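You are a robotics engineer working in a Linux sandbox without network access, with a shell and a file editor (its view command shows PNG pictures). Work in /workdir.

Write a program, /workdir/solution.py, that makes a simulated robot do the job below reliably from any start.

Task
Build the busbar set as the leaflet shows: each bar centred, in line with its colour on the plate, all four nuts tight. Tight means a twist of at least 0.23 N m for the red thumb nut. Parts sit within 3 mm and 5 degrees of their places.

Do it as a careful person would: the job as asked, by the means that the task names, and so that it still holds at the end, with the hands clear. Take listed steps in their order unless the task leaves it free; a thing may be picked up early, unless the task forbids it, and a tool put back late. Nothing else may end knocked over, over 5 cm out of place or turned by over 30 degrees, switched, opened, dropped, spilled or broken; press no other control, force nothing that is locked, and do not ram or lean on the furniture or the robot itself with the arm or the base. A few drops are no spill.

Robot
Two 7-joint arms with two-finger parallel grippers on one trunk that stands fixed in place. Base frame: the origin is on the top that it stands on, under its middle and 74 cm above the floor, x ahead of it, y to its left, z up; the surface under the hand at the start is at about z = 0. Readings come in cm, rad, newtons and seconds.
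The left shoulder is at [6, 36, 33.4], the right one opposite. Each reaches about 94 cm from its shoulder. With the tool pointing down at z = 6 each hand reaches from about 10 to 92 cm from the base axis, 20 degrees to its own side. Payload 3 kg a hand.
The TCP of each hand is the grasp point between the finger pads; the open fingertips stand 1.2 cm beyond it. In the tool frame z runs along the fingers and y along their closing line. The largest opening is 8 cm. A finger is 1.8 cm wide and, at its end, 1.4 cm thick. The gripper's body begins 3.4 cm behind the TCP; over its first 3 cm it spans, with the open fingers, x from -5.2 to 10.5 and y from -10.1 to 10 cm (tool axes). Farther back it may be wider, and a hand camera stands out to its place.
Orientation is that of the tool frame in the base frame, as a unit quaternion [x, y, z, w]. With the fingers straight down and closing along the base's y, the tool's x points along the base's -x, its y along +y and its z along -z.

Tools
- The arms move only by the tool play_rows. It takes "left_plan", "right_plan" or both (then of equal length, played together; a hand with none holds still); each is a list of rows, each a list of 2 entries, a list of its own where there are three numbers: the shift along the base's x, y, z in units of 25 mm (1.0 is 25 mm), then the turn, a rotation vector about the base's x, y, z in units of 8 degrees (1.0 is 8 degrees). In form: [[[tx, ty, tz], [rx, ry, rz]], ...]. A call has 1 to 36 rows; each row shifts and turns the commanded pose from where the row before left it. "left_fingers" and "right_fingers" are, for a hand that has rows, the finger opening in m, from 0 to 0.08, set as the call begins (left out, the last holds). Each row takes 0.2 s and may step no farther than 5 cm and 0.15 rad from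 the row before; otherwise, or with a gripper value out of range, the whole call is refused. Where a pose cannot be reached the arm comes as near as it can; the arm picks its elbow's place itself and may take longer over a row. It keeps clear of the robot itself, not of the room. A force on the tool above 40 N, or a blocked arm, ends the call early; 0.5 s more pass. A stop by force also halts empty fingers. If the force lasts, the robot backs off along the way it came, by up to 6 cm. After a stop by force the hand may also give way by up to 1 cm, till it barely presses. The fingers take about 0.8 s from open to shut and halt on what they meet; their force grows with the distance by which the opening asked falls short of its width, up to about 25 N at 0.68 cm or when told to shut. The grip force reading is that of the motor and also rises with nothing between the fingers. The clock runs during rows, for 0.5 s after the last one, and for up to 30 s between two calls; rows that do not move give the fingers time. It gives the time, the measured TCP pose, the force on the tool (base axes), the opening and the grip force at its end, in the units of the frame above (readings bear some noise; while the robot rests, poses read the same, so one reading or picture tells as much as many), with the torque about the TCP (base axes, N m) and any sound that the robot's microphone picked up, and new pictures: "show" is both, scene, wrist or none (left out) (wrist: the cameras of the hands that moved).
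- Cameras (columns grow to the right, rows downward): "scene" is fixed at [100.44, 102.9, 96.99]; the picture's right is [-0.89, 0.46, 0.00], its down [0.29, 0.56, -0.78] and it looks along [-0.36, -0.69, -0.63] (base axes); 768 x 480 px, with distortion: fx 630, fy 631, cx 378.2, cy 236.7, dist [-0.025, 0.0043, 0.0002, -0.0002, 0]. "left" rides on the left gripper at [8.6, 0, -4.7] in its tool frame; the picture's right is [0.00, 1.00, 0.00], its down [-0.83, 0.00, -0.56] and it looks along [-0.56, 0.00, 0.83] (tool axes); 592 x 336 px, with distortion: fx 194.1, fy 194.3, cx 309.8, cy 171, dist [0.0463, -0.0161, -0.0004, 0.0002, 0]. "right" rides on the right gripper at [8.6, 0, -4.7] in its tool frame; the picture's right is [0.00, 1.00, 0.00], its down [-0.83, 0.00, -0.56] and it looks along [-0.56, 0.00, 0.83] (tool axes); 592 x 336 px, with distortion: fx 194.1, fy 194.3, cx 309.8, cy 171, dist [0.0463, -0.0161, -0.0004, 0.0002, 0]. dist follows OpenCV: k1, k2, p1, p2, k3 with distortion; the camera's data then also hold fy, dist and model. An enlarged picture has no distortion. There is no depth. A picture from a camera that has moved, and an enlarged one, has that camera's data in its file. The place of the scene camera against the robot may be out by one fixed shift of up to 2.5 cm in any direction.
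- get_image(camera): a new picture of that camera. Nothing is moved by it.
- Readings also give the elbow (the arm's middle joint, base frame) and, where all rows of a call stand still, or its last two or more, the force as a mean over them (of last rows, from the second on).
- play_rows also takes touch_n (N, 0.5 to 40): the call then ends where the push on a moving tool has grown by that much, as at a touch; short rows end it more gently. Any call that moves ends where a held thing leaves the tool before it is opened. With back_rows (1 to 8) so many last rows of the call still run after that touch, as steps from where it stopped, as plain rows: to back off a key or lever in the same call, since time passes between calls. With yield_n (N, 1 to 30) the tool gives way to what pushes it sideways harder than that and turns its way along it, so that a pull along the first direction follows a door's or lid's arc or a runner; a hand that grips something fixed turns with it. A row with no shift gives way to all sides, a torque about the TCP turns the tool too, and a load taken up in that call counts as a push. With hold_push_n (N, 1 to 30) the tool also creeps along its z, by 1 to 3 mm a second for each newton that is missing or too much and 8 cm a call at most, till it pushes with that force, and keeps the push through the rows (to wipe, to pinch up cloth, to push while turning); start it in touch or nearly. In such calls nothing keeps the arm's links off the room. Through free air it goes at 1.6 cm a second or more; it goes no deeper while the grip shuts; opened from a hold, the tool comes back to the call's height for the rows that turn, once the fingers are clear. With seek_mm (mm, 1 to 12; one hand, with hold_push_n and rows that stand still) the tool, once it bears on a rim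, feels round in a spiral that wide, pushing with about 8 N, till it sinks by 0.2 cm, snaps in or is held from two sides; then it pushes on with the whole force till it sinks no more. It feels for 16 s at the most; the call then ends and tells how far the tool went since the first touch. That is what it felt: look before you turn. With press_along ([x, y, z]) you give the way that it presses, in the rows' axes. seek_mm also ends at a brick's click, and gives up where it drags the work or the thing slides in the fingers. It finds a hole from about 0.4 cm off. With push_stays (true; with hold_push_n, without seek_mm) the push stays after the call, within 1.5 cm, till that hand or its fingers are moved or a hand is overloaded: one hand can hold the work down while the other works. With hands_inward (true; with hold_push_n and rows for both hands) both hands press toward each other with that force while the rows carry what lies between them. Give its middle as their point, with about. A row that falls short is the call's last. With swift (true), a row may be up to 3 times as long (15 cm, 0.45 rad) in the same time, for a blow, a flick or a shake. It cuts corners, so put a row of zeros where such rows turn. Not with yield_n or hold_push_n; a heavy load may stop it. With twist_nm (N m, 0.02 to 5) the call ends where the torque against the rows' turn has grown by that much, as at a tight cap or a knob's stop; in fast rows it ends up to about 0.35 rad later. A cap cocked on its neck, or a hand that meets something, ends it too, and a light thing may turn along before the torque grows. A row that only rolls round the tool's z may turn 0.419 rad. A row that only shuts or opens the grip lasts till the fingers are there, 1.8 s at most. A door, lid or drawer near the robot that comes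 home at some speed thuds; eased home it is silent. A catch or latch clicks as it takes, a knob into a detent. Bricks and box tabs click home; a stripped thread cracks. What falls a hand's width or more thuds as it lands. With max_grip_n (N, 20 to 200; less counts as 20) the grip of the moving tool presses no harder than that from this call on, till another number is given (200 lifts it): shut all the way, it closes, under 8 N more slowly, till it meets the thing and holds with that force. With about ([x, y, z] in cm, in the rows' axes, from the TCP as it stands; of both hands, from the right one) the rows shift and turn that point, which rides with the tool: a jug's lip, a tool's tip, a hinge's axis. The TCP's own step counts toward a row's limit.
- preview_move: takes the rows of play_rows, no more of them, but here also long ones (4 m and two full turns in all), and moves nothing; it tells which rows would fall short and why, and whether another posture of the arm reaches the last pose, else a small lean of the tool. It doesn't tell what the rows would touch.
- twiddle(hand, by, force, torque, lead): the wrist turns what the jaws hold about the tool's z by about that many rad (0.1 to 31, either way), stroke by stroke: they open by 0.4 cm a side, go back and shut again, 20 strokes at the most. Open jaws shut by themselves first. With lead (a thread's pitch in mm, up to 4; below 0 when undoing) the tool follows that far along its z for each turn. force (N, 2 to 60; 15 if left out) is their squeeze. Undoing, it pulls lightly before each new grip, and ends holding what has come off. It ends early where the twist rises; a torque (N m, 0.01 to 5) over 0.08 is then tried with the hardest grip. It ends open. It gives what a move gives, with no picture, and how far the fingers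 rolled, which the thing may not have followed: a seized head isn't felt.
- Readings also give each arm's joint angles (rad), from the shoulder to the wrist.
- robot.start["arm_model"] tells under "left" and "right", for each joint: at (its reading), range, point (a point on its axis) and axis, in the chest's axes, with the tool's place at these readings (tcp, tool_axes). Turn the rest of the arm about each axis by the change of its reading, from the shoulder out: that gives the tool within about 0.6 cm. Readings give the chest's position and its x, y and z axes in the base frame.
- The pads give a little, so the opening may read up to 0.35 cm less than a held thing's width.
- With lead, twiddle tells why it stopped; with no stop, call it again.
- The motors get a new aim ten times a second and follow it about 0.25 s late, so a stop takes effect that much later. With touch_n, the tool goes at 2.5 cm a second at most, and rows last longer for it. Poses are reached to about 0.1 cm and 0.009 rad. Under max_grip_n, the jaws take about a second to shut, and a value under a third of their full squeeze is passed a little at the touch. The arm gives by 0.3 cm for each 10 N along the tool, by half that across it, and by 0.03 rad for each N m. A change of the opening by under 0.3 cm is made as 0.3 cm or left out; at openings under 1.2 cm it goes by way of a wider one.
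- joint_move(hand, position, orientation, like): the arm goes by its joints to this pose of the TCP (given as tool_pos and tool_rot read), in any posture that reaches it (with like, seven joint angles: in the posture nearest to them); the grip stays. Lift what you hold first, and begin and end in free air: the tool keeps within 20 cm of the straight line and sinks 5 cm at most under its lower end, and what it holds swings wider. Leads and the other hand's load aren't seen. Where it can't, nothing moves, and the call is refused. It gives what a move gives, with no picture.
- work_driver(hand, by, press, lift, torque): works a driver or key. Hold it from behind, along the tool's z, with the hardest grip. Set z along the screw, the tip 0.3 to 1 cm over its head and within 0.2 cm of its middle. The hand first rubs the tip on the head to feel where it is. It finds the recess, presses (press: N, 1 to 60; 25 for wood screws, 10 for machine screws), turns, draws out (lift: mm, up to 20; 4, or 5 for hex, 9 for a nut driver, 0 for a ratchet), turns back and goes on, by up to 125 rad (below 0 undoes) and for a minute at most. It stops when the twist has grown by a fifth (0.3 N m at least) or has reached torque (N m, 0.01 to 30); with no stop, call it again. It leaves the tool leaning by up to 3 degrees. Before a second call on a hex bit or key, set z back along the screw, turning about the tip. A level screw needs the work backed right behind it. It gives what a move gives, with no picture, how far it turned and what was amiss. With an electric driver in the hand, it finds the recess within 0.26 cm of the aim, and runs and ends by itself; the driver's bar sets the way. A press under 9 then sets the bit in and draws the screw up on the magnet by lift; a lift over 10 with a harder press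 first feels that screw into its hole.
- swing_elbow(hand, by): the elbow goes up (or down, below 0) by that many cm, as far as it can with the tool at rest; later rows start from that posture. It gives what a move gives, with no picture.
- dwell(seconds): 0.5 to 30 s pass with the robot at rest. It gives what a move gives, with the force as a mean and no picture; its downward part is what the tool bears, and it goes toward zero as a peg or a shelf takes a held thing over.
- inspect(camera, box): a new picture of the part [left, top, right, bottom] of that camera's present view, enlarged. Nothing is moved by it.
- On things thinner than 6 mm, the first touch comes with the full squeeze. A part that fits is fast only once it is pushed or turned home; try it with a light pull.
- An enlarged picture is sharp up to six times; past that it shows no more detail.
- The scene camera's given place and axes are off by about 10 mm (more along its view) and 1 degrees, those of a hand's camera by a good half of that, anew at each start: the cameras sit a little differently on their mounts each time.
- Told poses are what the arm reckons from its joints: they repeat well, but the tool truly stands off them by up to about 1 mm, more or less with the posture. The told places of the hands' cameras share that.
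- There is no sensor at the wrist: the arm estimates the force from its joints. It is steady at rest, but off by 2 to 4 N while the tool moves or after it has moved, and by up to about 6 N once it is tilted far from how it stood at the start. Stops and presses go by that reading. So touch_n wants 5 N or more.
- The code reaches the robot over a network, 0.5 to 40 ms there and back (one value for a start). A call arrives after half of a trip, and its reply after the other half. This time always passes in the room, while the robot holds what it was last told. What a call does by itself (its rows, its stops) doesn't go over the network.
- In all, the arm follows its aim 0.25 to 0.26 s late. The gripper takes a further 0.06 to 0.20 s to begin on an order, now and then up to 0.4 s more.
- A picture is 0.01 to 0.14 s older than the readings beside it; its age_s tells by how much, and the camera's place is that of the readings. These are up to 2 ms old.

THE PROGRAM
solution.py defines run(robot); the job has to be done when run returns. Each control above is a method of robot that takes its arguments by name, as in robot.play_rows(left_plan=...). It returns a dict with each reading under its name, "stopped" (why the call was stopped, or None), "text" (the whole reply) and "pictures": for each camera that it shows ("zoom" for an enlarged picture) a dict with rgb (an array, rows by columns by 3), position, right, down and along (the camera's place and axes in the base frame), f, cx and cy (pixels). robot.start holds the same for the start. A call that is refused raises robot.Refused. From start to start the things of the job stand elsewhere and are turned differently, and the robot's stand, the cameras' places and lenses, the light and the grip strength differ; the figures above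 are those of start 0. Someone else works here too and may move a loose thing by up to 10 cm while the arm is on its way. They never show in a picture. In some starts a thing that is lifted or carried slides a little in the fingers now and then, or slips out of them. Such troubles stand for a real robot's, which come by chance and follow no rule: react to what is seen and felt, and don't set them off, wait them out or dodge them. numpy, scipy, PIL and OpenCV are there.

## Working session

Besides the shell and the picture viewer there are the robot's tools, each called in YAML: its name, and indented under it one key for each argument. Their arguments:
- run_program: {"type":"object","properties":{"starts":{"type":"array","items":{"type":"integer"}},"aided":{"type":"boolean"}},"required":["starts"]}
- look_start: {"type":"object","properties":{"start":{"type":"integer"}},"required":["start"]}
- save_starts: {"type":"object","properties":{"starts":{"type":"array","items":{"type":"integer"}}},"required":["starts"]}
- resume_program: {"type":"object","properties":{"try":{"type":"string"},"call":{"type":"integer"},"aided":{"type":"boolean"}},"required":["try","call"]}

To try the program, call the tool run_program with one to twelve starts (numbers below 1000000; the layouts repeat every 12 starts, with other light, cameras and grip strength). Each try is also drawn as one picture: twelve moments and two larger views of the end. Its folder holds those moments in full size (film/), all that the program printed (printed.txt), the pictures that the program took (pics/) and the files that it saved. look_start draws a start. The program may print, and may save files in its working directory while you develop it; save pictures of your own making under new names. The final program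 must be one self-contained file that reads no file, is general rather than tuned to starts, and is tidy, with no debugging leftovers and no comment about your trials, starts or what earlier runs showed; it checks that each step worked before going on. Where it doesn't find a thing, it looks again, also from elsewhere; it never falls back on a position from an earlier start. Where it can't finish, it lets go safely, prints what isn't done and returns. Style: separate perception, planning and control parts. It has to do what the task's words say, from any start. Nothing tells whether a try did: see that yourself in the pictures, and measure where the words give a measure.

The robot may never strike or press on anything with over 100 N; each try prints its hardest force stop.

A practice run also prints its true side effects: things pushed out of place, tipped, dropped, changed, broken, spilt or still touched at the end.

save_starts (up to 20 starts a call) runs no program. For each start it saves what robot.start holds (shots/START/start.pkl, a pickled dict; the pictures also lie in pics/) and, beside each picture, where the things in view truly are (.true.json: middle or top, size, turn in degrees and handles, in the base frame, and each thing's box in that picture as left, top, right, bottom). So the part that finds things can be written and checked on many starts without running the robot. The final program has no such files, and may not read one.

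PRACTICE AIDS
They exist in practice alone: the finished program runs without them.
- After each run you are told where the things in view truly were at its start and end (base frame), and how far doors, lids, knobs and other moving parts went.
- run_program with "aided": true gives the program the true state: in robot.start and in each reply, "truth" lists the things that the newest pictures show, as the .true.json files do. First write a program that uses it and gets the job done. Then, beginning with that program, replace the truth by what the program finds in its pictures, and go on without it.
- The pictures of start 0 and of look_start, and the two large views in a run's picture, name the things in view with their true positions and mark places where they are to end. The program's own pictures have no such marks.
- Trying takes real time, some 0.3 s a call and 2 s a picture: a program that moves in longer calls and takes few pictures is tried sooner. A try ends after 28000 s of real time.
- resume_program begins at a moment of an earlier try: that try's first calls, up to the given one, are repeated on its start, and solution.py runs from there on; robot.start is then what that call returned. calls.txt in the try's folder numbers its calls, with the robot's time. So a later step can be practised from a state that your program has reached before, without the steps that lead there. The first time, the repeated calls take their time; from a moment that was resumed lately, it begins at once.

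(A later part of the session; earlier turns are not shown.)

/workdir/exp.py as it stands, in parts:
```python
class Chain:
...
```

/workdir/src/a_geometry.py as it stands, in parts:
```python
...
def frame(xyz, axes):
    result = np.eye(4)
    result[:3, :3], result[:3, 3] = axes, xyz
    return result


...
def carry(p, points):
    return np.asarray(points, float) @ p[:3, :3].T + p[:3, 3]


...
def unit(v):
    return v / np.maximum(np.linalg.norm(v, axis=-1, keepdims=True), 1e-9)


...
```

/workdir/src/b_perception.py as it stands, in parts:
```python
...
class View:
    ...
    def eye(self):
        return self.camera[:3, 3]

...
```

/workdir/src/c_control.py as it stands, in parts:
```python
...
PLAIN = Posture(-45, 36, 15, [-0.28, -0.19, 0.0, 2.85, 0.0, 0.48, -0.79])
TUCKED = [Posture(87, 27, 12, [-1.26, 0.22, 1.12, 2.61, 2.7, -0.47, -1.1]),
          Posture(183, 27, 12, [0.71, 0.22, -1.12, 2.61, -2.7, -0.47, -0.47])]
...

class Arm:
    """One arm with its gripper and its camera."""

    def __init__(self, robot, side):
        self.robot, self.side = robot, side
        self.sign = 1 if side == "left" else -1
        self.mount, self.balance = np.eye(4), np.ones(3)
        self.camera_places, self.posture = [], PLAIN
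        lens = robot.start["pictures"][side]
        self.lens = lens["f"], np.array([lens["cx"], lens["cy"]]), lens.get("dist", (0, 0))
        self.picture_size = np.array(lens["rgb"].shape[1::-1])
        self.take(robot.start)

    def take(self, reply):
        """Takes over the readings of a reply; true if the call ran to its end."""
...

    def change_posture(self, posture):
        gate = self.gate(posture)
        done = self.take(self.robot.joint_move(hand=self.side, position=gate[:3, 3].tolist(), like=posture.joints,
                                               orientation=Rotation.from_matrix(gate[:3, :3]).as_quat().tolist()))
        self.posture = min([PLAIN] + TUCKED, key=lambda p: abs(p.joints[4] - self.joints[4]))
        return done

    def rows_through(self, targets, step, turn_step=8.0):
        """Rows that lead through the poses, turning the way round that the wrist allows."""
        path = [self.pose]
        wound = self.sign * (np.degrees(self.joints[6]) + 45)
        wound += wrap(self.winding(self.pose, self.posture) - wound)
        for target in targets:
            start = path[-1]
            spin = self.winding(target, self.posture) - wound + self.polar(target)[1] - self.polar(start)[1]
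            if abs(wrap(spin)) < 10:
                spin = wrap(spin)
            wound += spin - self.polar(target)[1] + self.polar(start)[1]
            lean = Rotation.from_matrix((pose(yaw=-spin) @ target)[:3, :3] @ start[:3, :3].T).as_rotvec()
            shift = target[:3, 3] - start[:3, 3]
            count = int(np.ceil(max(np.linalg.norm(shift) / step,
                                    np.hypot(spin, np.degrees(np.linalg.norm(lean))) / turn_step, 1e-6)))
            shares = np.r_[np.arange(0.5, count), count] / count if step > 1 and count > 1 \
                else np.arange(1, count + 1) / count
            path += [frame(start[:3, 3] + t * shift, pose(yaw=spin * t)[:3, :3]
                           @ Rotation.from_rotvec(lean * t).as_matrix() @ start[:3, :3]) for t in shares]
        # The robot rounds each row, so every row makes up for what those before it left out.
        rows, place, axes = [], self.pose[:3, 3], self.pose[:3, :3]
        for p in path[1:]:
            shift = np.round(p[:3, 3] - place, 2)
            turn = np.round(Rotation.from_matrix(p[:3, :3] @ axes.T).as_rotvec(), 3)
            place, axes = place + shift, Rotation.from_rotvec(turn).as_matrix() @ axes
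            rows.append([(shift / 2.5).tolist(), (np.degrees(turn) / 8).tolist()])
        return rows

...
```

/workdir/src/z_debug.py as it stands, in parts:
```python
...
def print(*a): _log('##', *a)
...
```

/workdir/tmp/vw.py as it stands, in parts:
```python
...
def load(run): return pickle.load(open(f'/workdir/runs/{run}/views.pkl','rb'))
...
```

```bash
cd /workdir && cat src/e_job.py src/z_debug.py exp.py build.py
```

```text
# ======================================================================================
# The job
# ======================================================================================

class Trouble(Exception):
    """A step did not work."""


class Job:
    """Keeps track of where things are, and fills the jig's seats one by one."""

    def __init__(self, robot):
        self.arms = [Arm(robot, "left"), Arm(robot, "right")]
        self.jigs = {}              # the jig's pose as each arm reckons it
        self.leaflet = None
        self.loose, self.built, self.seats = [], [], []
        self.held = None

    # ---- Knowing where things are ----

    def fixed(self, arm):
        jig = self.jigs[arm.side]
        return [Part(JIG, jig, 1), Part(LEAFLET, self.leaflet, 1)] \
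            + [Part(seat.shape, jig @ seat.pose, 1) for seat in self.built]

    def go(self, arm, goal, opening=None):
        """Takes an arm across the table, with the other one out of its way."""
        for other in self.arms:
            if other is not arm and not other.is_at(PARKS[other.side]):
                self.travel(other, PARKS[other.side])
        return self.travel(arm, goal, opening)

    def travel(self, arm, goal, opening=None):
        def follow(end):
            if arm.posture is not PLAIN:
                return arm.move(*plan_route(arm.pose, end, arm.posture.height - 0.5, None), opening=opening)
            height = CARRY + self.held.hold[2, 3] if self.held and self.held.arm is arm else TRANSIT
            return arm.move(*plan_route(arm.pose, end, height, self.leaflet), opening=opening)

        wanted = arm.posture_for(goal)
        for posture in (PLAIN, wanted):
            if arm.posture not in (posture, wanted):
                if not (follow(arm.gate(arm.posture)) and arm.change_posture(posture)):
                    return False
        return follow(goal) and arm.is_at(goal)

    def survey(self):
        """Finds the jig, calibrates both cameras on it, and looks over the table."""
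        jig = self.first_sight(self.arms[0])
        for arm in self.arms:
            views = self.calibrate(arm, jig)
            jig = self.jigs[arm.side]
            if self.leaflet is None:
                self.seats = plan_seats(lane_colours(views[0], jig))
                self.leaflet = self.sight_leaflet(arm, jig)
            self.look_over(arm, LOOKOUTS[0], list(GRIPS))
        self.rack = plan_rack(self.loose)

    def first_sight(self, arm):
        for y, yaw in ((0, 0), (-12, -20), (14, 0), (0, -60)):
            self.go(arm, downward((50, y, 26), yaw, 20))
            fit = find_jig(arm.look(), (45, y))
            if fit and merit(fit) > 0.45:
                return pose((*fit.pose[:2, 3], PLATE_HEIGHT), heading(fit.pose))
        raise Trouble("the jig was not found")

    def calibrate(self, arm, jig):
        """Looks at the jig from several sides, which tells how the camera sits on its mount."""
        sightings, views = [], []
        for y, yaw in ((-8, 0), (8, 0), (2, -90), (0, -165), (-4, -45), (0, -130), (3, 20)):
            self.go(arm, downward(jig[:3, 3] + (0, arm.sign * y, 17), arm.sign * yaw))
            view = arm.look()
            p = search(view, JIG, jig, spread((2, 2, 1.2), (0, 0, 2)), spread([0.4] * 3, [1] * 3))
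            fit = refine([view], JIG, p, spread((2, 2, 1), (2, 2, 10)), reaches=(5, 4, 3, 2, 2))
            if fit.quality > 0.65:
                sightings.append((view.told, inverse(view.camera) @ fit.pose))
                views.append(view)
            if len(views) >= 4:
                mount, where, miss = solve_mount(sightings, jig)
                if miss < 2.5:
                    for view in views:
                        view.camera = view.told @ mount
                    arm.mount, arm.balance, self.jigs[arm.side] = mount, plate_balance(views[0], where), where
                    return views
        raise Trouble(f"the {arm.side} camera's pictures of the jig do not agree")

    def sight_leaflet(self, arm, jig):
        for y, tilt in ((0, -10), (8, -20), (-8, -20)):
            self.go(arm, downward(jig[:3, 3] + (0, y, 19), -arm.sign * 165, tilt))
            fit = find_leaflet(arm.look(), jig)
            if fit.quality > 0.65:
                return fit.pose
        raise Trouble("the leaflet was not found")

    def note(self, arm, view, shape, middle, radius):
        """Adds the parts of this shape that a picture shows to the loose ones, and returns them."""
        fixed = self.fixed(arm)
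        fits = locate(view, shape, stock_rest(shape), middle, radius, bulk_of(fixed), 3 if radius < 20 else 7)
        parts = consistent([Part(shape, fit.pose, merit(fit)) for fit in fits
                            if merit(fit) > (0.3 if shape is NUT else 0.55)], fixed)
        self.loose = consistent(self.loose + parts, fixed)
        return parts

    def look_over(self, arm, lookouts, shapes):
        for lookout in lookouts[arm.side]:
            self.go(arm, lookout, opening=8)
            view = arm.look()
            for shape in shapes:
                self.note(arm, view, shape, lookout[:2, 3], 28)

    def forget(self, part):
        self.loose = [p for p in self.loose if p.shape is not part.shape or gap(p.pose, part.pose)[0] > 1.5]

    def obstacles(self, arm, part):
        return bulk_of(self.fixed(arm) + self.rack + COLUMNS + consistent(self.loose, [part]))

    def find(self, seat):
        """The grasp of a loose part for this seat."""
        for lookouts in LOOKOUTS + [None]:
            for arm in sorted(self.arms, key=lambda a: a.is_at(PARKS[a.side])):
                grasps = [plan_grasps(self.arms, part, self.obstacles(arm, part))[0]
                          for part in self.loose if part.shape is seat.shape]
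                if grasps:
                    goal = self.jigs[arm.side] @ seat.pose
                    return max(grasps, key=lambda g: min(g.room, 0.3) + min(g.part.merit, 0.75)
                               - 0.02 * abs(g.hold[0, 3]) - 0.015 * gap(g.part.pose, goal)[0] * (seat.shape is NUT))
                if lookouts:
                    self.look_over(arm, lookouts, [seat.shape])
        raise Trouble(f"no {seat.shape.name} was found")

    # ---- Taking a part ----

    def approach(self, grasp):
        """Brings the open fingers over the part, following it if it has been moved."""
        for _ in range(4):
            arm, part = grasp.arm, grasp.part
            self.go(arm, overview(arm, part.pose @ grasp.hold), opening=8)
            self.forget(part)
            seen = self.note(arm, arm.look(), part.shape, part.pose[:2, 3], 13)
            if not seen:
                break
            part = min(seen, key=lambda p: gap(p.pose, grasp.part.pose)[0])
            grasp = plan_grasps([arm], part, self.obstacles(arm, part))[0]
            tool = grasp.part.pose @ grasp.hold
            hover = raised(tool, max(2.0, 7.2 - tool[2, 3]))
            if not self.go(arm, hover, opening=grasp.opening):
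                raise Trouble(f"the hand did not get over the {part.shape.name}")
            view = arm.look(corners(part.shape, part.pose, 1.5))
            fit = fit_lying(view, part.shape, grasp.part.pose, 0.8, solids_of(consistent(self.loose, [part])))
            if fit.quality > 0.65 and fit.colour > 0.25 and gap(fit.pose, grasp.part.pose)[0] < 0.6:
                return grasp._replace(part=part._replace(pose=fit.pose))
        raise Trouble(f"the {grasp.part.shape.name} is not where it was seen")

    def take(self, grasp):
        arm, shape, tool = grasp.arm, grasp.part.shape, grasp.part.pose @ grasp.hold
        arm.move(raised(tool, arm.pose[2, 3] - tool[2, 3]))
        arm.lower(tool[2, 3], step=0.5)
        if arm.pose[2, 3] > tool[2, 3] + 0.2:
            arm.rise(3)
            raise Trouble(f"the fingers met something on their way to the {shape.name}")
        self.forget(grasp.part)
        arm.set_fingers(0)
        if abs(arm.opening - GRIPS[shape].width) > 0.4 or arm.opening < EMPTY:
            arm.set_fingers(grasp.opening)
            raise Trouble(f"the fingers missed the {shape.name}")
        offset = (inverse(grasp.part.pose) @ arm.pose)[:3, 3] * (1, 0, 1)
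        self.held = grasp._replace(hold=frame(offset, grasp.hold[:3, :3]))

    def check_grip(self):
        if self.held.arm.opening < EMPTY:
            raise Trouble(f"the {self.held.part.shape.name} has slipped out of the fingers")

    def look_at_held(self, points=None):
        """Measures how the part sits in the fingers; returns the picture and the part's pose."""
        arm, shape = self.held.arm, self.held.part.shape
        self.check_grip()
        view = arm.look(points)
        fit = fit_held(view, shape, arm.pose, self.held.hold)
        if fit.quality < 0.5:
            raise Trouble(f"the {shape.name} does not sit in the fingers as it should")
        self.held = self.held._replace(hold=inverse(fit.pose) @ arm.pose)
        return view, fit.pose

    # ---- Putting it in its seat ----

    def sight_jig(self, arm, view, part, doubt):
        blockers = placed_boxes(solids_of(self.fixed(arm)[2:] + [part]), np.eye(4), 0.08)
        return refine([view], JIG, self.jigs[arm.side], spread((1, 1, 0.4), (1, 1, 3)) * doubt, blockers).pose

    def align(self, place, height):
        """Holds the part exactly over a place on the jig; returns that place as the camera saw it."""
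        arm, shape = self.held.arm, self.held.part.shape
        ends = np.array([(-1, 0, 0), (1, 0, 0)]) * (0 if shape is NUT else STUD_Y)
        for _ in range(2):
            view, p = self.look_at_held()
            goal = self.sight_jig(arm, view, Part(shape, p, 1), 0.01 if shape is NUT else 0.05) @ place
            if np.abs(carry(inverse(goal) @ p, ends) - ends)[:, :2].max() < 0.06:
                break
            arm.move(raised(goal, height) @ self.held.hold)
        return goal

    def insert(self, seat):
        arm, jig = self.held.arm, self.jigs[self.held.arm.side]
        place = seat.pose @ plan_turn(arm, seat.shape, jig @ seat.pose, self.held.hold,
                                      placed_boxes(LEAFLET.bulk, self.leaflet))
        height = seat.entry + 0.6 - seat.pose[2, 3]
        self.check_grip()
        self.go(arm, raised(jig @ place, CARRY - (jig @ place)[2, 3]) @ self.held.hold)
        self.look_at_held()
        for _ in range(3):
            arm.feel(raised(jig @ place, height) @ self.held.hold)
            goal = self.align(place, height)
            level = (goal @ self.held.hold)[2, 3]
            arm.lower(level - (0.3 if seat.shape is NUT else 0.1))
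            for _ in range(2):
                if arm.pose[2, 3] > level + 0.25 and arm.opening > EMPTY:
                    arm.seek(0.4 if seat.shape is NUT else 0.2)
            self.check_grip()
            if arm.pose[2, 3] < level + 0.25:
                return
            arm.rise(level + height + 0.3 - arm.pose[2, 3], step=1.0)
        raise Trouble(f"the {seat.shape.name} does not go into its seat")

    def release(self):
        arm, grip = self.held.arm, GRIPS[self.held.part.shape]
        arm.set_fingers(grip.width + grip.spare)
        self.held = None
        arm.rise(3, step=1.0)

    def measure(self, arm, seat):
        """Where a picture from above shows the part against its seat; None if it is not near there."""
        self.go(arm, overview(arm, arm.pose), opening=8)
        view = arm.look()
        jig = self.sight_jig(arm, view, Part(seat.shape, self.jigs[arm.side] @ seat.pose, 1), 0.1)
        fit = fit_lying(view, seat.shape, jig @ seat.pose, 0.8,
                        placed_boxes(solids_of(self.fixed(arm)[2:]), np.eye(4), -0.05))
        return inverse(jig @ seat.pose) @ fit.pose if fit.quality > 0.55 else None

    def nudge(self, arm, seat, along):
        """Slides a bar or a barrier along its slots to the middle."""
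        grip, goal = GRIPS[seat.shape], self.jigs[arm.side] @ seat.pose
        hold = downward(grip.height * Z, 0)
        part = Part(seat.shape, goal @ pose(along * X) @ plan_turn(arm, seat.shape, goal, hold, []), 1)
        self.go(arm, raised(part.pose @ hold, 2.5), opening=grip.width + grip.spare)
        self.take(Grasp(arm, part, hold, grip.width + grip.spare, 0))
        arm.move(pose(0.15 * Z - along * goal[:3, 0]) @ arm.pose)
        self.release()

    def confirm(self, arm, seat):
        for last in (False, False, True):
            offset = self.measure(arm, seat)
            if offset is None or np.linalg.norm(offset[1:3, 3]) > 0.3 or gap(offset, np.eye(4))[1] > 3:
                break
            if seat.entry < STUD_TOP and abs(offset[0, 3]) > 0.14 and not last:
                self.nudge(arm, seat, offset[0, 3])
            elif abs(offset[0, 3]) < 0.25:
                print(f"{seat.name}: {10 * np.linalg.norm(offset[:3, 3]):.1f} mm from its place")
                return
        raise Trouble(f"the {seat.name} is not in its place")

    # ---- The nuts ----

    def nut_height(self, arm, seat):
        """How high over the plate the nut between the open fingers sits on its stud."""
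        jig = self.jigs[arm.side]
        p = raised(jig @ seat.pose, arm.pose[2, 3] - GRIPS[NUT].height - (jig @ seat.pose)[2, 3])
        view = arm.look(corners(NUT, p, 1.5))
        p = search(view, NUT, p, spread((0.1, 0.1, 0.9), (0, 0, 0)), spread([0.1] * 3, [1] * 3))
        fit = refine([view], NUT, p, spread((0.04, 0.04, 1), (1, 1, 1)), prior=jig @ seat.pose)
        if fit.quality < 0.6:
            raise Trouble(f"{seat.name} is not on its stud")
        return (inverse(jig) @ fit.pose)[2, 3]

    def run_down(self, seat):
        """Screws the held nut down to just above the shroud: one that bears alone would tilt its clamp."""
        arm, self.held = self.held.arm, None
        print("start", self.nut_height(arm, seat))
        left = (THREAD_TOP - NUT_SEAT - 0.12) / THREAD_PITCH * 2 * np.pi
        for _ in range(4):
            rolled, bears = arm.screw(left, 0.08)
            left -= rolled
            print("height", self.nut_height(arm, seat), left)
            if left < 1.0:
                break
        arm.rise(3)

    def tighten(self, seat, torque):
        arm = self.arms[int(seat.pose[1, 3] < 0)]
        goal, hold = self.jigs[arm.side] @ pose((*seat.pose[:2, 3], NUT_SEAT + 0.1)), downward(GRIPS[NUT].height * Z, 0)
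        tool = goal @ plan_turn(arm, NUT, goal, hold, placed_boxes(LEAFLET.bulk, self.leaflet)) @ hold
        self.go(arm, raised(tool, 2), opening=4.5)
        arm.lower(tool[2, 3], step=0.5)
        before = self.nut_height(arm, seat)
        rolled, tight = arm.screw(14, torque)
        print(seat.name, torque, before, self.nut_height(arm, seat), rolled, tight)
        arm.rise(3)
        return rolled, tight

    def fill(self, seat):
        for _ in range(5):
            try:
                grasp = self.approach(self.find(seat))
                self.take(grasp)
                grasp.arm.rise(2.5, step=0.8)
                self.insert(seat)
                if seat.shape is NUT:
                    self.run_down(seat)
                else:
                    self.release()
                    self.confirm(grasp.arm, seat)
                self.built.append(seat)
                return
            except Trouble as trouble:
                print(trouble)
                if self.held and self.held.arm.opening < EMPTY:
                    arm, self.held = self.held.arm, None
                    self.go(arm, overview(arm, arm.pose), opening=8)
                    if not self.note(arm, arm.look(), seat.shape, arm.pose[:2, 3], 20):
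                        raise Trouble("lost")
                elif self.held:
                    raise
        raise Trouble("gave up")


def run(robot):
    job = Job(robot)
    try:
        job.survey()
        for seat in job.seats:
            job.fill(seat)
        for torque in (0.08, 0.35, 0.35):
            _dump(job, f"state{_N[0]}.pkl")
            for seat in job.seats[12:]:
                job.tighten(seat, torque)
        _dump(job, f"state{_N[0]}.pkl")
    except Trouble as trouble:
        print(trouble)


# ---------------- debug layer (never in the final program) ----------------
import pickle as _pk, re as _re, sys as _sys, time as _time, builtins as _bi, traceback as _tb
np.set_printoptions(precision=2, suppress=True, linewidth=200)
_VIEWS = []
_LOG = open('log.txt', 'w')
_T0 = _time.time()
def _log(*a): _bi.print(*a, file=_LOG, flush=True)
def print(*a): _log('##', *a)
def _p(p): return f"({p[0,3]:.2f},{p[1,3]:.2f},{p[2,3]:.2f}|" + ",".join(f"{a:.2f}" for a in Rotation.from_matrix(p[:3,:3]).as_euler('ZYX',degrees=True)) + ")"
def _f(f): return f"{_p(f.pose)} q{f.quality:.2f} c{f.colour:.2f} s{f.seen:.2f} e{f.error[:3]}"
_oi = View.__init__
def _vi(self, picture, mount, balance, blockers=()):
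    _oi(self, picture, mount, balance, blockers); self.n = len(_VIEWS)
    d = {k: v for k, v in picture.items() if k != 'rgb'}
    d.update(jpg=cv2.imencode('.jpg', picture['rgb'], [cv2.IMWRITE_JPEG_QUALITY, 97, cv2.IMWRITE_JPEG_SAMPLING_FACTOR, cv2.IMWRITE_JPEG_SAMPLING_FACTOR_444])[1], mount=mount.copy(), balance=np.array(balance), fits=[])
    _VIEWS.append(d)
View.__init__ = _vi
_ol = Arm.look
def _look(self, points=None):
    v = _ol(self, points); _VIEWS[-1].update(hand=self.side, tool=self.pose.copy(), opening=self.opening, time=self.reply['time'], by=_sys._getframe(1).f_code.co_name)
    _log(f"    view {v.n} {self.side} f{v.focal:.0f} noise {v.noise:.1f} {_VIEWS[-1]['by']}"); return v
Arm.look = _look
_orf = refine
def refine(views, shape, p, doubt, blockers=(), *a, **k):
    f = _orf(views, shape, p, doubt, blockers, *a, **k)
    for v in views: _VIEWS[v.n]['fits'].append(dict(shape=shape.name, start=p, pose=f.pose, q=f.quality, c=f.colour, s=f.seen, e=f.error, blockers=[tuple(b) for b in blockers]))
    st = [x.name for x in _tb.extract_stack(limit=5)]
    if 'locate' not in st or merit(f) > 0.5: _log(f"      fit {shape.name} {_f(f)} d{untwist(inverse(p) @ f.pose) * [1,1,1,57.3,57.3,57.3]}")
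    return f
_ot = Arm.take
def _take(self, reply):
    ok = _ot(self, reply)
    extra = [l for l in reply['text'].split('\n') if not l.startswith(('left_', 'right_', 'left joints', 'right joints', 'time', 'chest', 'stopped in', 'truth'))]
    st = _re.sub(r'\(\w+ hand\)|; the commanded pose.*', '', reply['stopped'] or '').replace('the force on the tool changed by as much as was asked', 'TOUCH')
    _log(f"    #{_N[0]} t{reply['time']:.1f} {self.side[0]} {_p(self.pose @ FLIP)} w{self.opening:.2f} F{self.force} M{np.array(reply[self.side + '_wrist_torque'])} {'' if self.posture is PLAIN and reply[self.side + '_elbow'][2] > 48 else str(np.array(self.joints)) + ' EL' + str(reply[self.side + '_elbow'])} {'STOP ' + st if st else ''} {extra or ''}")
    return ok
Arm.take = _take
_N = [0]; _TRUE = []
class _Robot:
    def __init__(self, r): self._r = r; self.start = r.start; self.Refused = r.Refused; self._truth(r.start)
    def _truth(self, rep):
        t = rep.get('truth')
        if isinstance(t, dict): t = t.get('things') or [x for v in t.values() for x in (v['things'] if isinstance(v, dict) else v)]
        for x in t or []:
            k = (x['name'], tuple(x.get('centre', ())), x.get('yaw'), x.get('tilt'))
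            if k not in _TRUE: _TRUE.append(k); _log('        TRUTH', *k)
    def __getattr__(self, n):
        def call(**k):
            _N[0] += 1
            try: rep = getattr(self._r, n)(**k)
            except self.Refused as e: _log('REFUSED', n, e); raise
            self._truth(rep); return rep
        return call
_SH = {s.name: s for s in [JIG, LEAFLET, RACK, COLUMN, *GRIPS]}
class _P(_pk.Pickler):
    def persistent_id(self, o):
        if isinstance(o, Shape): return ('shape', o.name)
        if isinstance(o, Posture): return ('posture', ([PLAIN] + TUCKED).index(o))
        if isinstance(o, _Robot): return ('robot',)
        if isinstance(o, type) and o.__name__ in ('Job', 'Arm', 'Seat', 'Part', 'Grasp', 'Box', 'World'): return ('cls', o.__name__)
def _dump(job, name):
    with open(name, 'wb') as f: _P(f).dump(job)
def _restore(robot, name):
    class U(_pk.Unpickler):
        def persistent_load(self, i): return _SH[i[1]] if i[0] == 'shape' else ([PLAIN] + TUCKED)[i[1]] if i[0] == 'posture' else robot if i[0] == 'robot' else globals()[i[1]]
    job = U(open(name, 'rb')).load()
    for a in job.arms: a.take(robot.start)
    return job
def _wrap(cls, name):
    o = getattr(cls, name)
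    def w(self, *a, **k):
        if name == 'fill': _dump(self, f'state{_N[0]}.pkl'); _save()
        d = [f"{x.arm.side} {_p(x.part.pose)} hold{x.hold[:3,3]} open{x.opening:.2f} room{x.room:.2f}" if isinstance(x, Grasp) else x.name if isinstance(x, Seat) else '' for x in a]
        _log(f"{'=====' if name == 'fill' else '  >'} {name} call {_N[0]} real {_time.time() - _T0:.0f}", *d)
        r = o(self, *a, **k)
        if name == 'look_at_held': _log('      hold', _p(self.held.hold @ FLIP))
        return r
    setattr(cls, name, w)
for _n in ('fill', 'approach', 'take', 'insert', 'align', 'release', 'confirm', 'look_at_held', 'tighten', 'nudge', 'run_down', 'recover', 'hand_over', 'put_down', 'find_fallen'):
    if hasattr(Job, _n): _wrap(Job, _n)
def _save(): _pk.dump(_VIEWS, open('views.pkl', 'wb'))
_orun = run
def _main(robot): _orun(robot)
def run(robot):
    try: _main(_Robot(robot))
    except Exception: _log(_tb.format_exc()); _bi.print(_tb.format_exc()[-600:])
    finally:
        _save(); _LOG.close()
        _bi.print(''.join([l for l in open('log.txt') if l.startswith('##')][-2:])[-300:], f'real {_time.time() - _T0:.0f}')
class Chain:
    def __init__(self, start, side):
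        model = start["arm_model"][side]
        chest = frame(start["chest position"], Rotation.from_matrix(np.transpose(start["chest axes"])).as_matrix())
        self.rest, self.limits = np.array(model["at"]), np.transpose(model["range"])
        self.points, self.axes = carry(chest, model["point"]), unit(np.array(model["axis"])) @ chest[:3, :3].T
        self.tool = chest @ frame(model["tcp"], Rotation.from_matrix(np.transpose(model["tool_axes"])).as_matrix())
    def forward(self, joints):
        result = np.eye(4)
        for point, turn in zip(self.points, Rotation.from_rotvec(self.axes * (joints - self.rest)[:, None]).as_matrix()):
            result = result @ frame(point - turn @ point, turn)
        return result @ self.tool
def _main(robot):
    arm=_restore(robot,'/workdir/runs/021_start11/state150.pkl').arms[1]; arm.posture=TUCKED[0]
    ch=Chain(_pk.load(open('/workdir/shots/11/start.pkl','rb')),'right')
    def jm(q):
        p=ch.forward(q); _log('to',q,_p(p@FLIP))
        try: arm.take(robot.joint_move(hand='right',position=p[:3,3].tolist(),orientation=Rotation.from_matrix(p[:3,:3]).as_quat().tolist(),like=q.tolist())); return True
        except robot.Refused: return False
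    def go(b):
        for n in (1,2,3,4,6):
            a=np.array(arm.joints); _log('n',n)
            if all(jm(a+(b-a)*k/n) for k in range(1,n+1)): return
    go(np.array(PLAIN.joints)); go(np.array(TUCKED[1].joints)); go(np.array(PLAIN.joints))
import sys,os
parts=[f for f in ['a_geometry','b_perception','c_control','d_planning','e_job'] if os.path.exists(f'src/{f}.py')]
s=''.join(open(f'src/{f}.py').read() for f in parts)
if len(sys.argv)>1:
    s+=open('src/z_debug.py').read()
    for f in sys.argv[2:]: s+='\n'+open(f).read()
open('solution.py','w').write(s.rstrip('\n')+'\n'); compile(s,'solution.py','exec'); print(len(s.split('\n')),'lines')
```

```bash
cd /workdir && cat runs/024_start11/log.txt | cut -c1-220 | head -70; python3 - <<'E'
import pickle
s=pickle.load(open('shots/11/start.pkl','rb'))
print(s.keys())
for k,v in s['arm_model'].items(): print(k,v)
E
```

```text
    #0 t268.6 l (44.99,48.03,30.11|-45.03,-0.04,-0.11) w7.98 F[0.2 0.7 1.5] M[-0.07 -0.04 -0.01]   
    #0 t268.6 r (31.95,-43.43,12.03|-103.07,-0.12,0.34) w0.24 F[1.1 1.1 0.4] M[ 0.02  0.01 -0.07]   
n 1
to [-0.28 -0.19  0.    2.85  0.    0.48 -0.79] (40.65,-45.97,15.10|29.22,-0.07,-0.07)
REFUSED joint_move it found no way there; nothing moved
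n 2
to [-0.79  0.02  0.58  2.73  1.34  0.   -0.93] (44.24,-52.61,14.16|-37.15,-20.30,10.04)
REFUSED joint_move it found no way there; nothing moved
n 3
to [-0.96  0.08  0.77  2.7   1.78 -0.15 -0.98] (40.50,-53.13,12.67|-60.96,-17.31,11.65)
REFUSED joint_move it found no way there; nothing moved
n 4
to [-1.04  0.12  0.87  2.68  2.01 -0.23 -1.  ] (38.14,-52.12,11.96|-72.21,-14.12,10.84)
    #4 t270.3 r (38.08,-52.10,11.98|-72.51,-14.14,10.97) w0.24 F[ 0.6 -0.3  0.1] M[-0.01  0.1   0.04] [-1.05  0.12  0.88  2.68  2.   -0.23 -0.99] EL[15.91, -40.5, 64.19]  
to [-0.79  0.02  0.58  2.73  1.34  0.   -0.93] (44.24,-52.61,14.16|-37.15,-20.30,10.04)
    #5 t271.9 r (44.30,-52.60,14.18|-37.00,-20.13,9.86) w0.24 F[-0.2 -1.2 -0.9] M[ 0.31 -0.21  0.25] [-0.84  0.01  0.63  2.74  1.29  0.   -0.89] EL[14.31, -38.01, 64.89]  
to [-0.53 -0.09  0.29  2.79  0.67  0.24 -0.86] (45.17,-48.58,15.27|-1.59,-14.99,4.07)
    #6 t273.5 r (45.20,-48.59,15.29|-1.68,-14.89,4.03) w0.24 F[-0.2 -1.9  0.4] M[ 0.29 -0.09 -0.15] [-0.6  -0.09  0.36  2.79  0.68  0.25 -0.86] EL[11.71, -36.4, 65.6]  
to [-0.28 -0.19  0.    2.85  0.    0.48 -0.79] (40.65,-45.97,15.10|29.22,-0.07,-0.07)
    #7 t275.2 r (40.60,-45.98,15.07|29.18,-0.11,-0.03) w0.24 F[-0.1 -0.5  0.9] M[ 0.19  0.   -0.07] [-0.28 -0.19  0.    2.85  0.    0.48 -0.79] EL[7.98, -36.61, 65.99]  
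n 1
to [ 0.71  0.22 -1.12  2.61 -2.7  -0.47 -0.47] (32.00,-43.54,11.97|161.18,0.22,0.19)
REFUSED joint_move it found no way there; nothing moved
n 2
to [ 0.21  0.02 -0.56  2.73 -1.35  0.   -0.63] (47.33,-41.99,14.25|91.96,9.46,-20.80)
    #9 t277.7 r (47.37,-41.98,14.25|91.92,9.26,-20.93) w0.24 F[ 0.  -1.4  1. ] M[ 0.19 -0.19  0.17] [ 0.06  0.02 -0.41  2.73 -1.36  0.   -0.63] EL[14.3, -38.8, 64.91]  
to [ 0.71  0.22 -1.12  2.61 -2.7  -0.47 -0.47] (32.00,-43.54,11.97|161.18,0.22,0.19)
REFUSED joint_move it found no way there; nothing moved
n 3
to [ 0.28  0.08 -0.64  2.69 -1.8  -0.16 -0.57] (44.31,-39.45,12.59|115.78,10.61,-17.84)
    #11 t279.1 r (44.29,-39.45,12.53|115.93,10.66,-17.67) w0.24 F[ 0.4 -0.7  1.9] M[0.28 0.01 0.03] [ 0.28  0.09 -0.65  2.69 -1.8  -0.16 -0.58] EL[16.31, -38.19, 64.3]  
to [ 0.49  0.15 -0.88  2.65 -2.25 -0.31 -0.52] (38.64,-39.56,11.33|139.64,8.05,-10.28)
    #12 t280.4 r (38.63,-39.57,11.37|139.75,8.00,-10.28) w0.24 F[-0.8 -2.7 -0.2] M[ 0.48 -0.17  0.04] [ 0.47  0.15 -0.86  2.65 -2.27 -0.31 -0.5 ] EL[17.72, -36.98, 63.89]  
to [ 0.71  0.22 -1.12  2.61 -2.7  -0.47 -0.47] (32.00,-43.54,11.97|161.18,0.22,0.19)
    #13 t281.8 r (32.02,-43.56,11.94|161.25,0.28,0.30) w0.24 F[1.  0.5 0.1] M[ 0.11 -0.03 -0.09] [ 0.7   0.22 -1.11  2.61 -2.71 -0.47 -0.46] EL[18.71, -34.91, 63.49]  
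n 1
to [-0.28 -0.19  0.    2.85  0.    0.48 -0.79] (40.65,-45.97,15.10|29.22,-0.07,-0.07)
REFUSED joint_move it found no way there; nothing moved
n 2
to [ 0.21  0.01 -0.56  2.73 -1.35  0.01 -0.62] (47.39,-42.00,14.34|91.87,9.53,-20.94)
REFUSED joint_move it found no way there; nothing moved
n 3
to [ 0.38  0.08 -0.74  2.69 -1.81 -0.15 -0.57] (44.45,-39.55,12.81|115.65,11.18,-17.93)
REFUSED joint_move it found no way there; nothing moved
n 4
to [ 0.46  0.11 -0.83  2.67 -2.03 -0.23 -0.54] (41.87,-39.18,12.05|127.72,10.53,-14.55)
    #17 t283.4 r (41.87,-39.14,12.03|127.67,10.65,-14.73) w0.24 F[-0.7 -1.7 -0.5] M[ 0.4  -0.05  0.04] [ 0.43  0.1  -0.81  2.68 -2.   -0.22 -0.58] EL[16.71, -37.69, 64.21]  
to [ 0.21  0.01 -0.56  2.73 -1.35  0.01 -0.62] (47.39,-42.00,14.34|91.87,9.53,-20.94)
    #18 t285.1 r (47.42,-41.99,14.34|91.94,9.68,-20.86) w0.24 F[-0.1  0.5  0.8] M[ 0.08 -0.06 -0.01] [ 0.25  0.01 -0.59  2.73 -1.35  0.01 -0.63] EL[14.11, -38.68, 64.89]  
to [-0.03 -0.09 -0.28  2.79 -0.68  0.24 -0.71] (46.00,-46.07,15.40|58.85,4.08,-15.30)
    #19 t286.7 r (46.03,-46.06,15.36|58.76,3.96,-15.20) w0.24 F[-0.2  0.4 -1.2] M[-0.17 -0.05  0.12] [-0.02 -0.09 -0.29  2.79 -0.67  0.24 -0.71] EL[11.0, -38.49, 65.6]  
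to [-0.28 -0.19  0.    2.85  0.    0.48 -0.79] (40.65,-45.97,15.10|29.22,-0.07,-0.07)
    #20 t288.4 r (40.64,-45.99,15.05|29.43,-0.06,0.22) w0.24 F[-0.3 -1.6  1.2] M[ 0.36 -0.09  0.1 ] [-0.27 -0.19 -0.01  2.85  0.    0.48 -0.8 ] EL[8.07, -36.7, 66.01]  
dict_keys(['stopped', 'text', 'time', 'left_tool_pos', 'left_tool_rot', 'left_wrist_force', 'left_wrist_torque', 'left_grip_width', 'left_finger_force', 'left_joint angles', 'left_elbow', 'right_tool_pos', 'right_tool_rot', 'right_wrist_force', 'right_wrist_torque', 'right_grip_width', 'right_finger_force', 'right_joint angles', 'right_elbow', 'chest position', 'chest axes', 'pictures', 'arm_model'])
left {'at': [0.27088, 0.11798, 0.06597, 1.85825, -0.0089, 1.16571, 0.33929], 'range': [[-2.86234, 2.86234], [-1.72788, 1.72788], [-2.86234, 2.86234], [0.10472, 3.03687], [-2.86234, 2.86234], [-0.57596, 3.12414], [-3.64774, 2.07694]], 'point': [[6.0, 36.0, 0.0], [6.0, 36.0, 0.0], [9.58, 35.0, 31.38], [17.31, 32.29, 30.42], [53.68, 19.52, 22.87], [53.68, 19.52, 22.87], [61.98, 16.59, 12.17]], 'axis': [[0.0, 0.0, -1.0], [0.2677, 0.9635, 0.0], [-0.1134, 0.0315, -0.9931], [0.3301, 0.9439, -0.0077], [-0.8666, 0.3063, 0.394], [0.3334, 0.9428, 0.0004], [-0.0001, -0.0004, 1.0]], 'slides': [False, False, False, False, False, False, False], 'tcp': [61.98, 16.59, 2.17], 'tool_axes': [[-1.0, 0.0006, -0.0001], [0.0006, 1.0, 0.0004], [0.0001, 0.0004, -1.0]]}
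right {'at': [-0.03613, -0.08622, -0.00716, 2.15269, -0.00052, 1.0753, -0.04328], 'range': [[-2.86234, 2.86234], [-1.72788, 1.72788], [-2.86234, 2.86234], [0.10472, 3.03687], [-2.86234, 2.86234], [-0.57596, 3.12414], [-3.64774, 2.07694]], 'point': [[6.0, -36.0, 0.0], [6.0, -36.0, 0.0], [3.28, -35.9, 31.49], [11.49, -36.26, 32.2], [49.16, -37.88, 21.19], [49.16, -37.88, 21.19], [57.95, -38.25, 10.49]], 'axis': [[0.0, 0.0, 1.0], [0.0361, 0.9993, 0.0], [-0.0861, 0.0031, 0.9963], [0.0431, 0.9991, 0.0006], [0.8789, -0.0377, -0.4755], [0.0429, 0.9991, 0.0002], [-0.0001, 0.0002, -1.0]], 'slides': [False, False, False, False, False, False, False], 'tcp': [57.95, -38.25, 0.49], 'tool_axes': [[-1.0, -0.0003, 0.0001], [-0.0003, 1.0, 0.0002], [-0.0001, 0.0002, -1.0]]}
```

```bash
cd /workdir && python3 - <<'E'
import re
s=open('src/c_control.py').read()
s=s.replace('''class Arm:
    """One arm with its gripper and its camera."""
''','''class Chain:
    """Where an arm's joint angles put its tool."""

    def __init__(self, start, side):
        model = start["arm_model"][side]
        chest = frame(start["chest position"], Rotation.from_matrix(np.transpose(start["chest axes"])).as_matrix())
        self.rest = np.array(model["at"])
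        self.points, self.axes = carry(chest, model["point"]), unit(np.array(model["axis"])) @ chest[:3, :3].T
        self.tool = chest @ frame(model["tcp"], Rotation.from_matrix(np.transpose(model["tool_axes"])).as_matrix())

    def tool_at(self, joints):
        result = np.eye(4)
        turns = Rotation.from_rotvec(self.axes * (joints - self.rest)[:, None]).as_matrix()
        for point, turn in zip(self.points, turns):
            result = result @ frame(point - turn @ point, turn)
        return result @ self.tool


class Arm:
    """One arm with its gripper and its camera."""
''')
s=s.replace('''        self.camera_places, self.posture = [], PLAIN
''','''        self.camera_places, self.posture, self.chain = [], PLAIN, Chain(robot.start, side)
''')
a=s.index('    def change_posture'); b=s.index('    def rows_through')
s=s[:a]+'''    def change_posture(self, posture, steps=6):
        """Goes over to the posture joint by joint, in steps that tilt a held part only a little each."""
        done = True
        for joints in np.linspace(self.joints, posture.joints, steps + 1)[1:]:
            tool = self.chain.tool_at(joints)
            done = done and self.take(self.robot.joint_move(
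                hand=self.side, position=tool[:3, 3].tolist(), like=joints.tolist(),
                orientation=Rotation.from_matrix(tool[:3, :3]).as_quat().tolist()))
        self.posture = min([PLAIN] + TUCKED, key=lambda p: abs(p.joints[4] - self.joints[4]))
        return done

'''+s[b:]
open('src/c_control.py','w').write(s)
E
python3 build.py debug
```

```text
1448 lines
```

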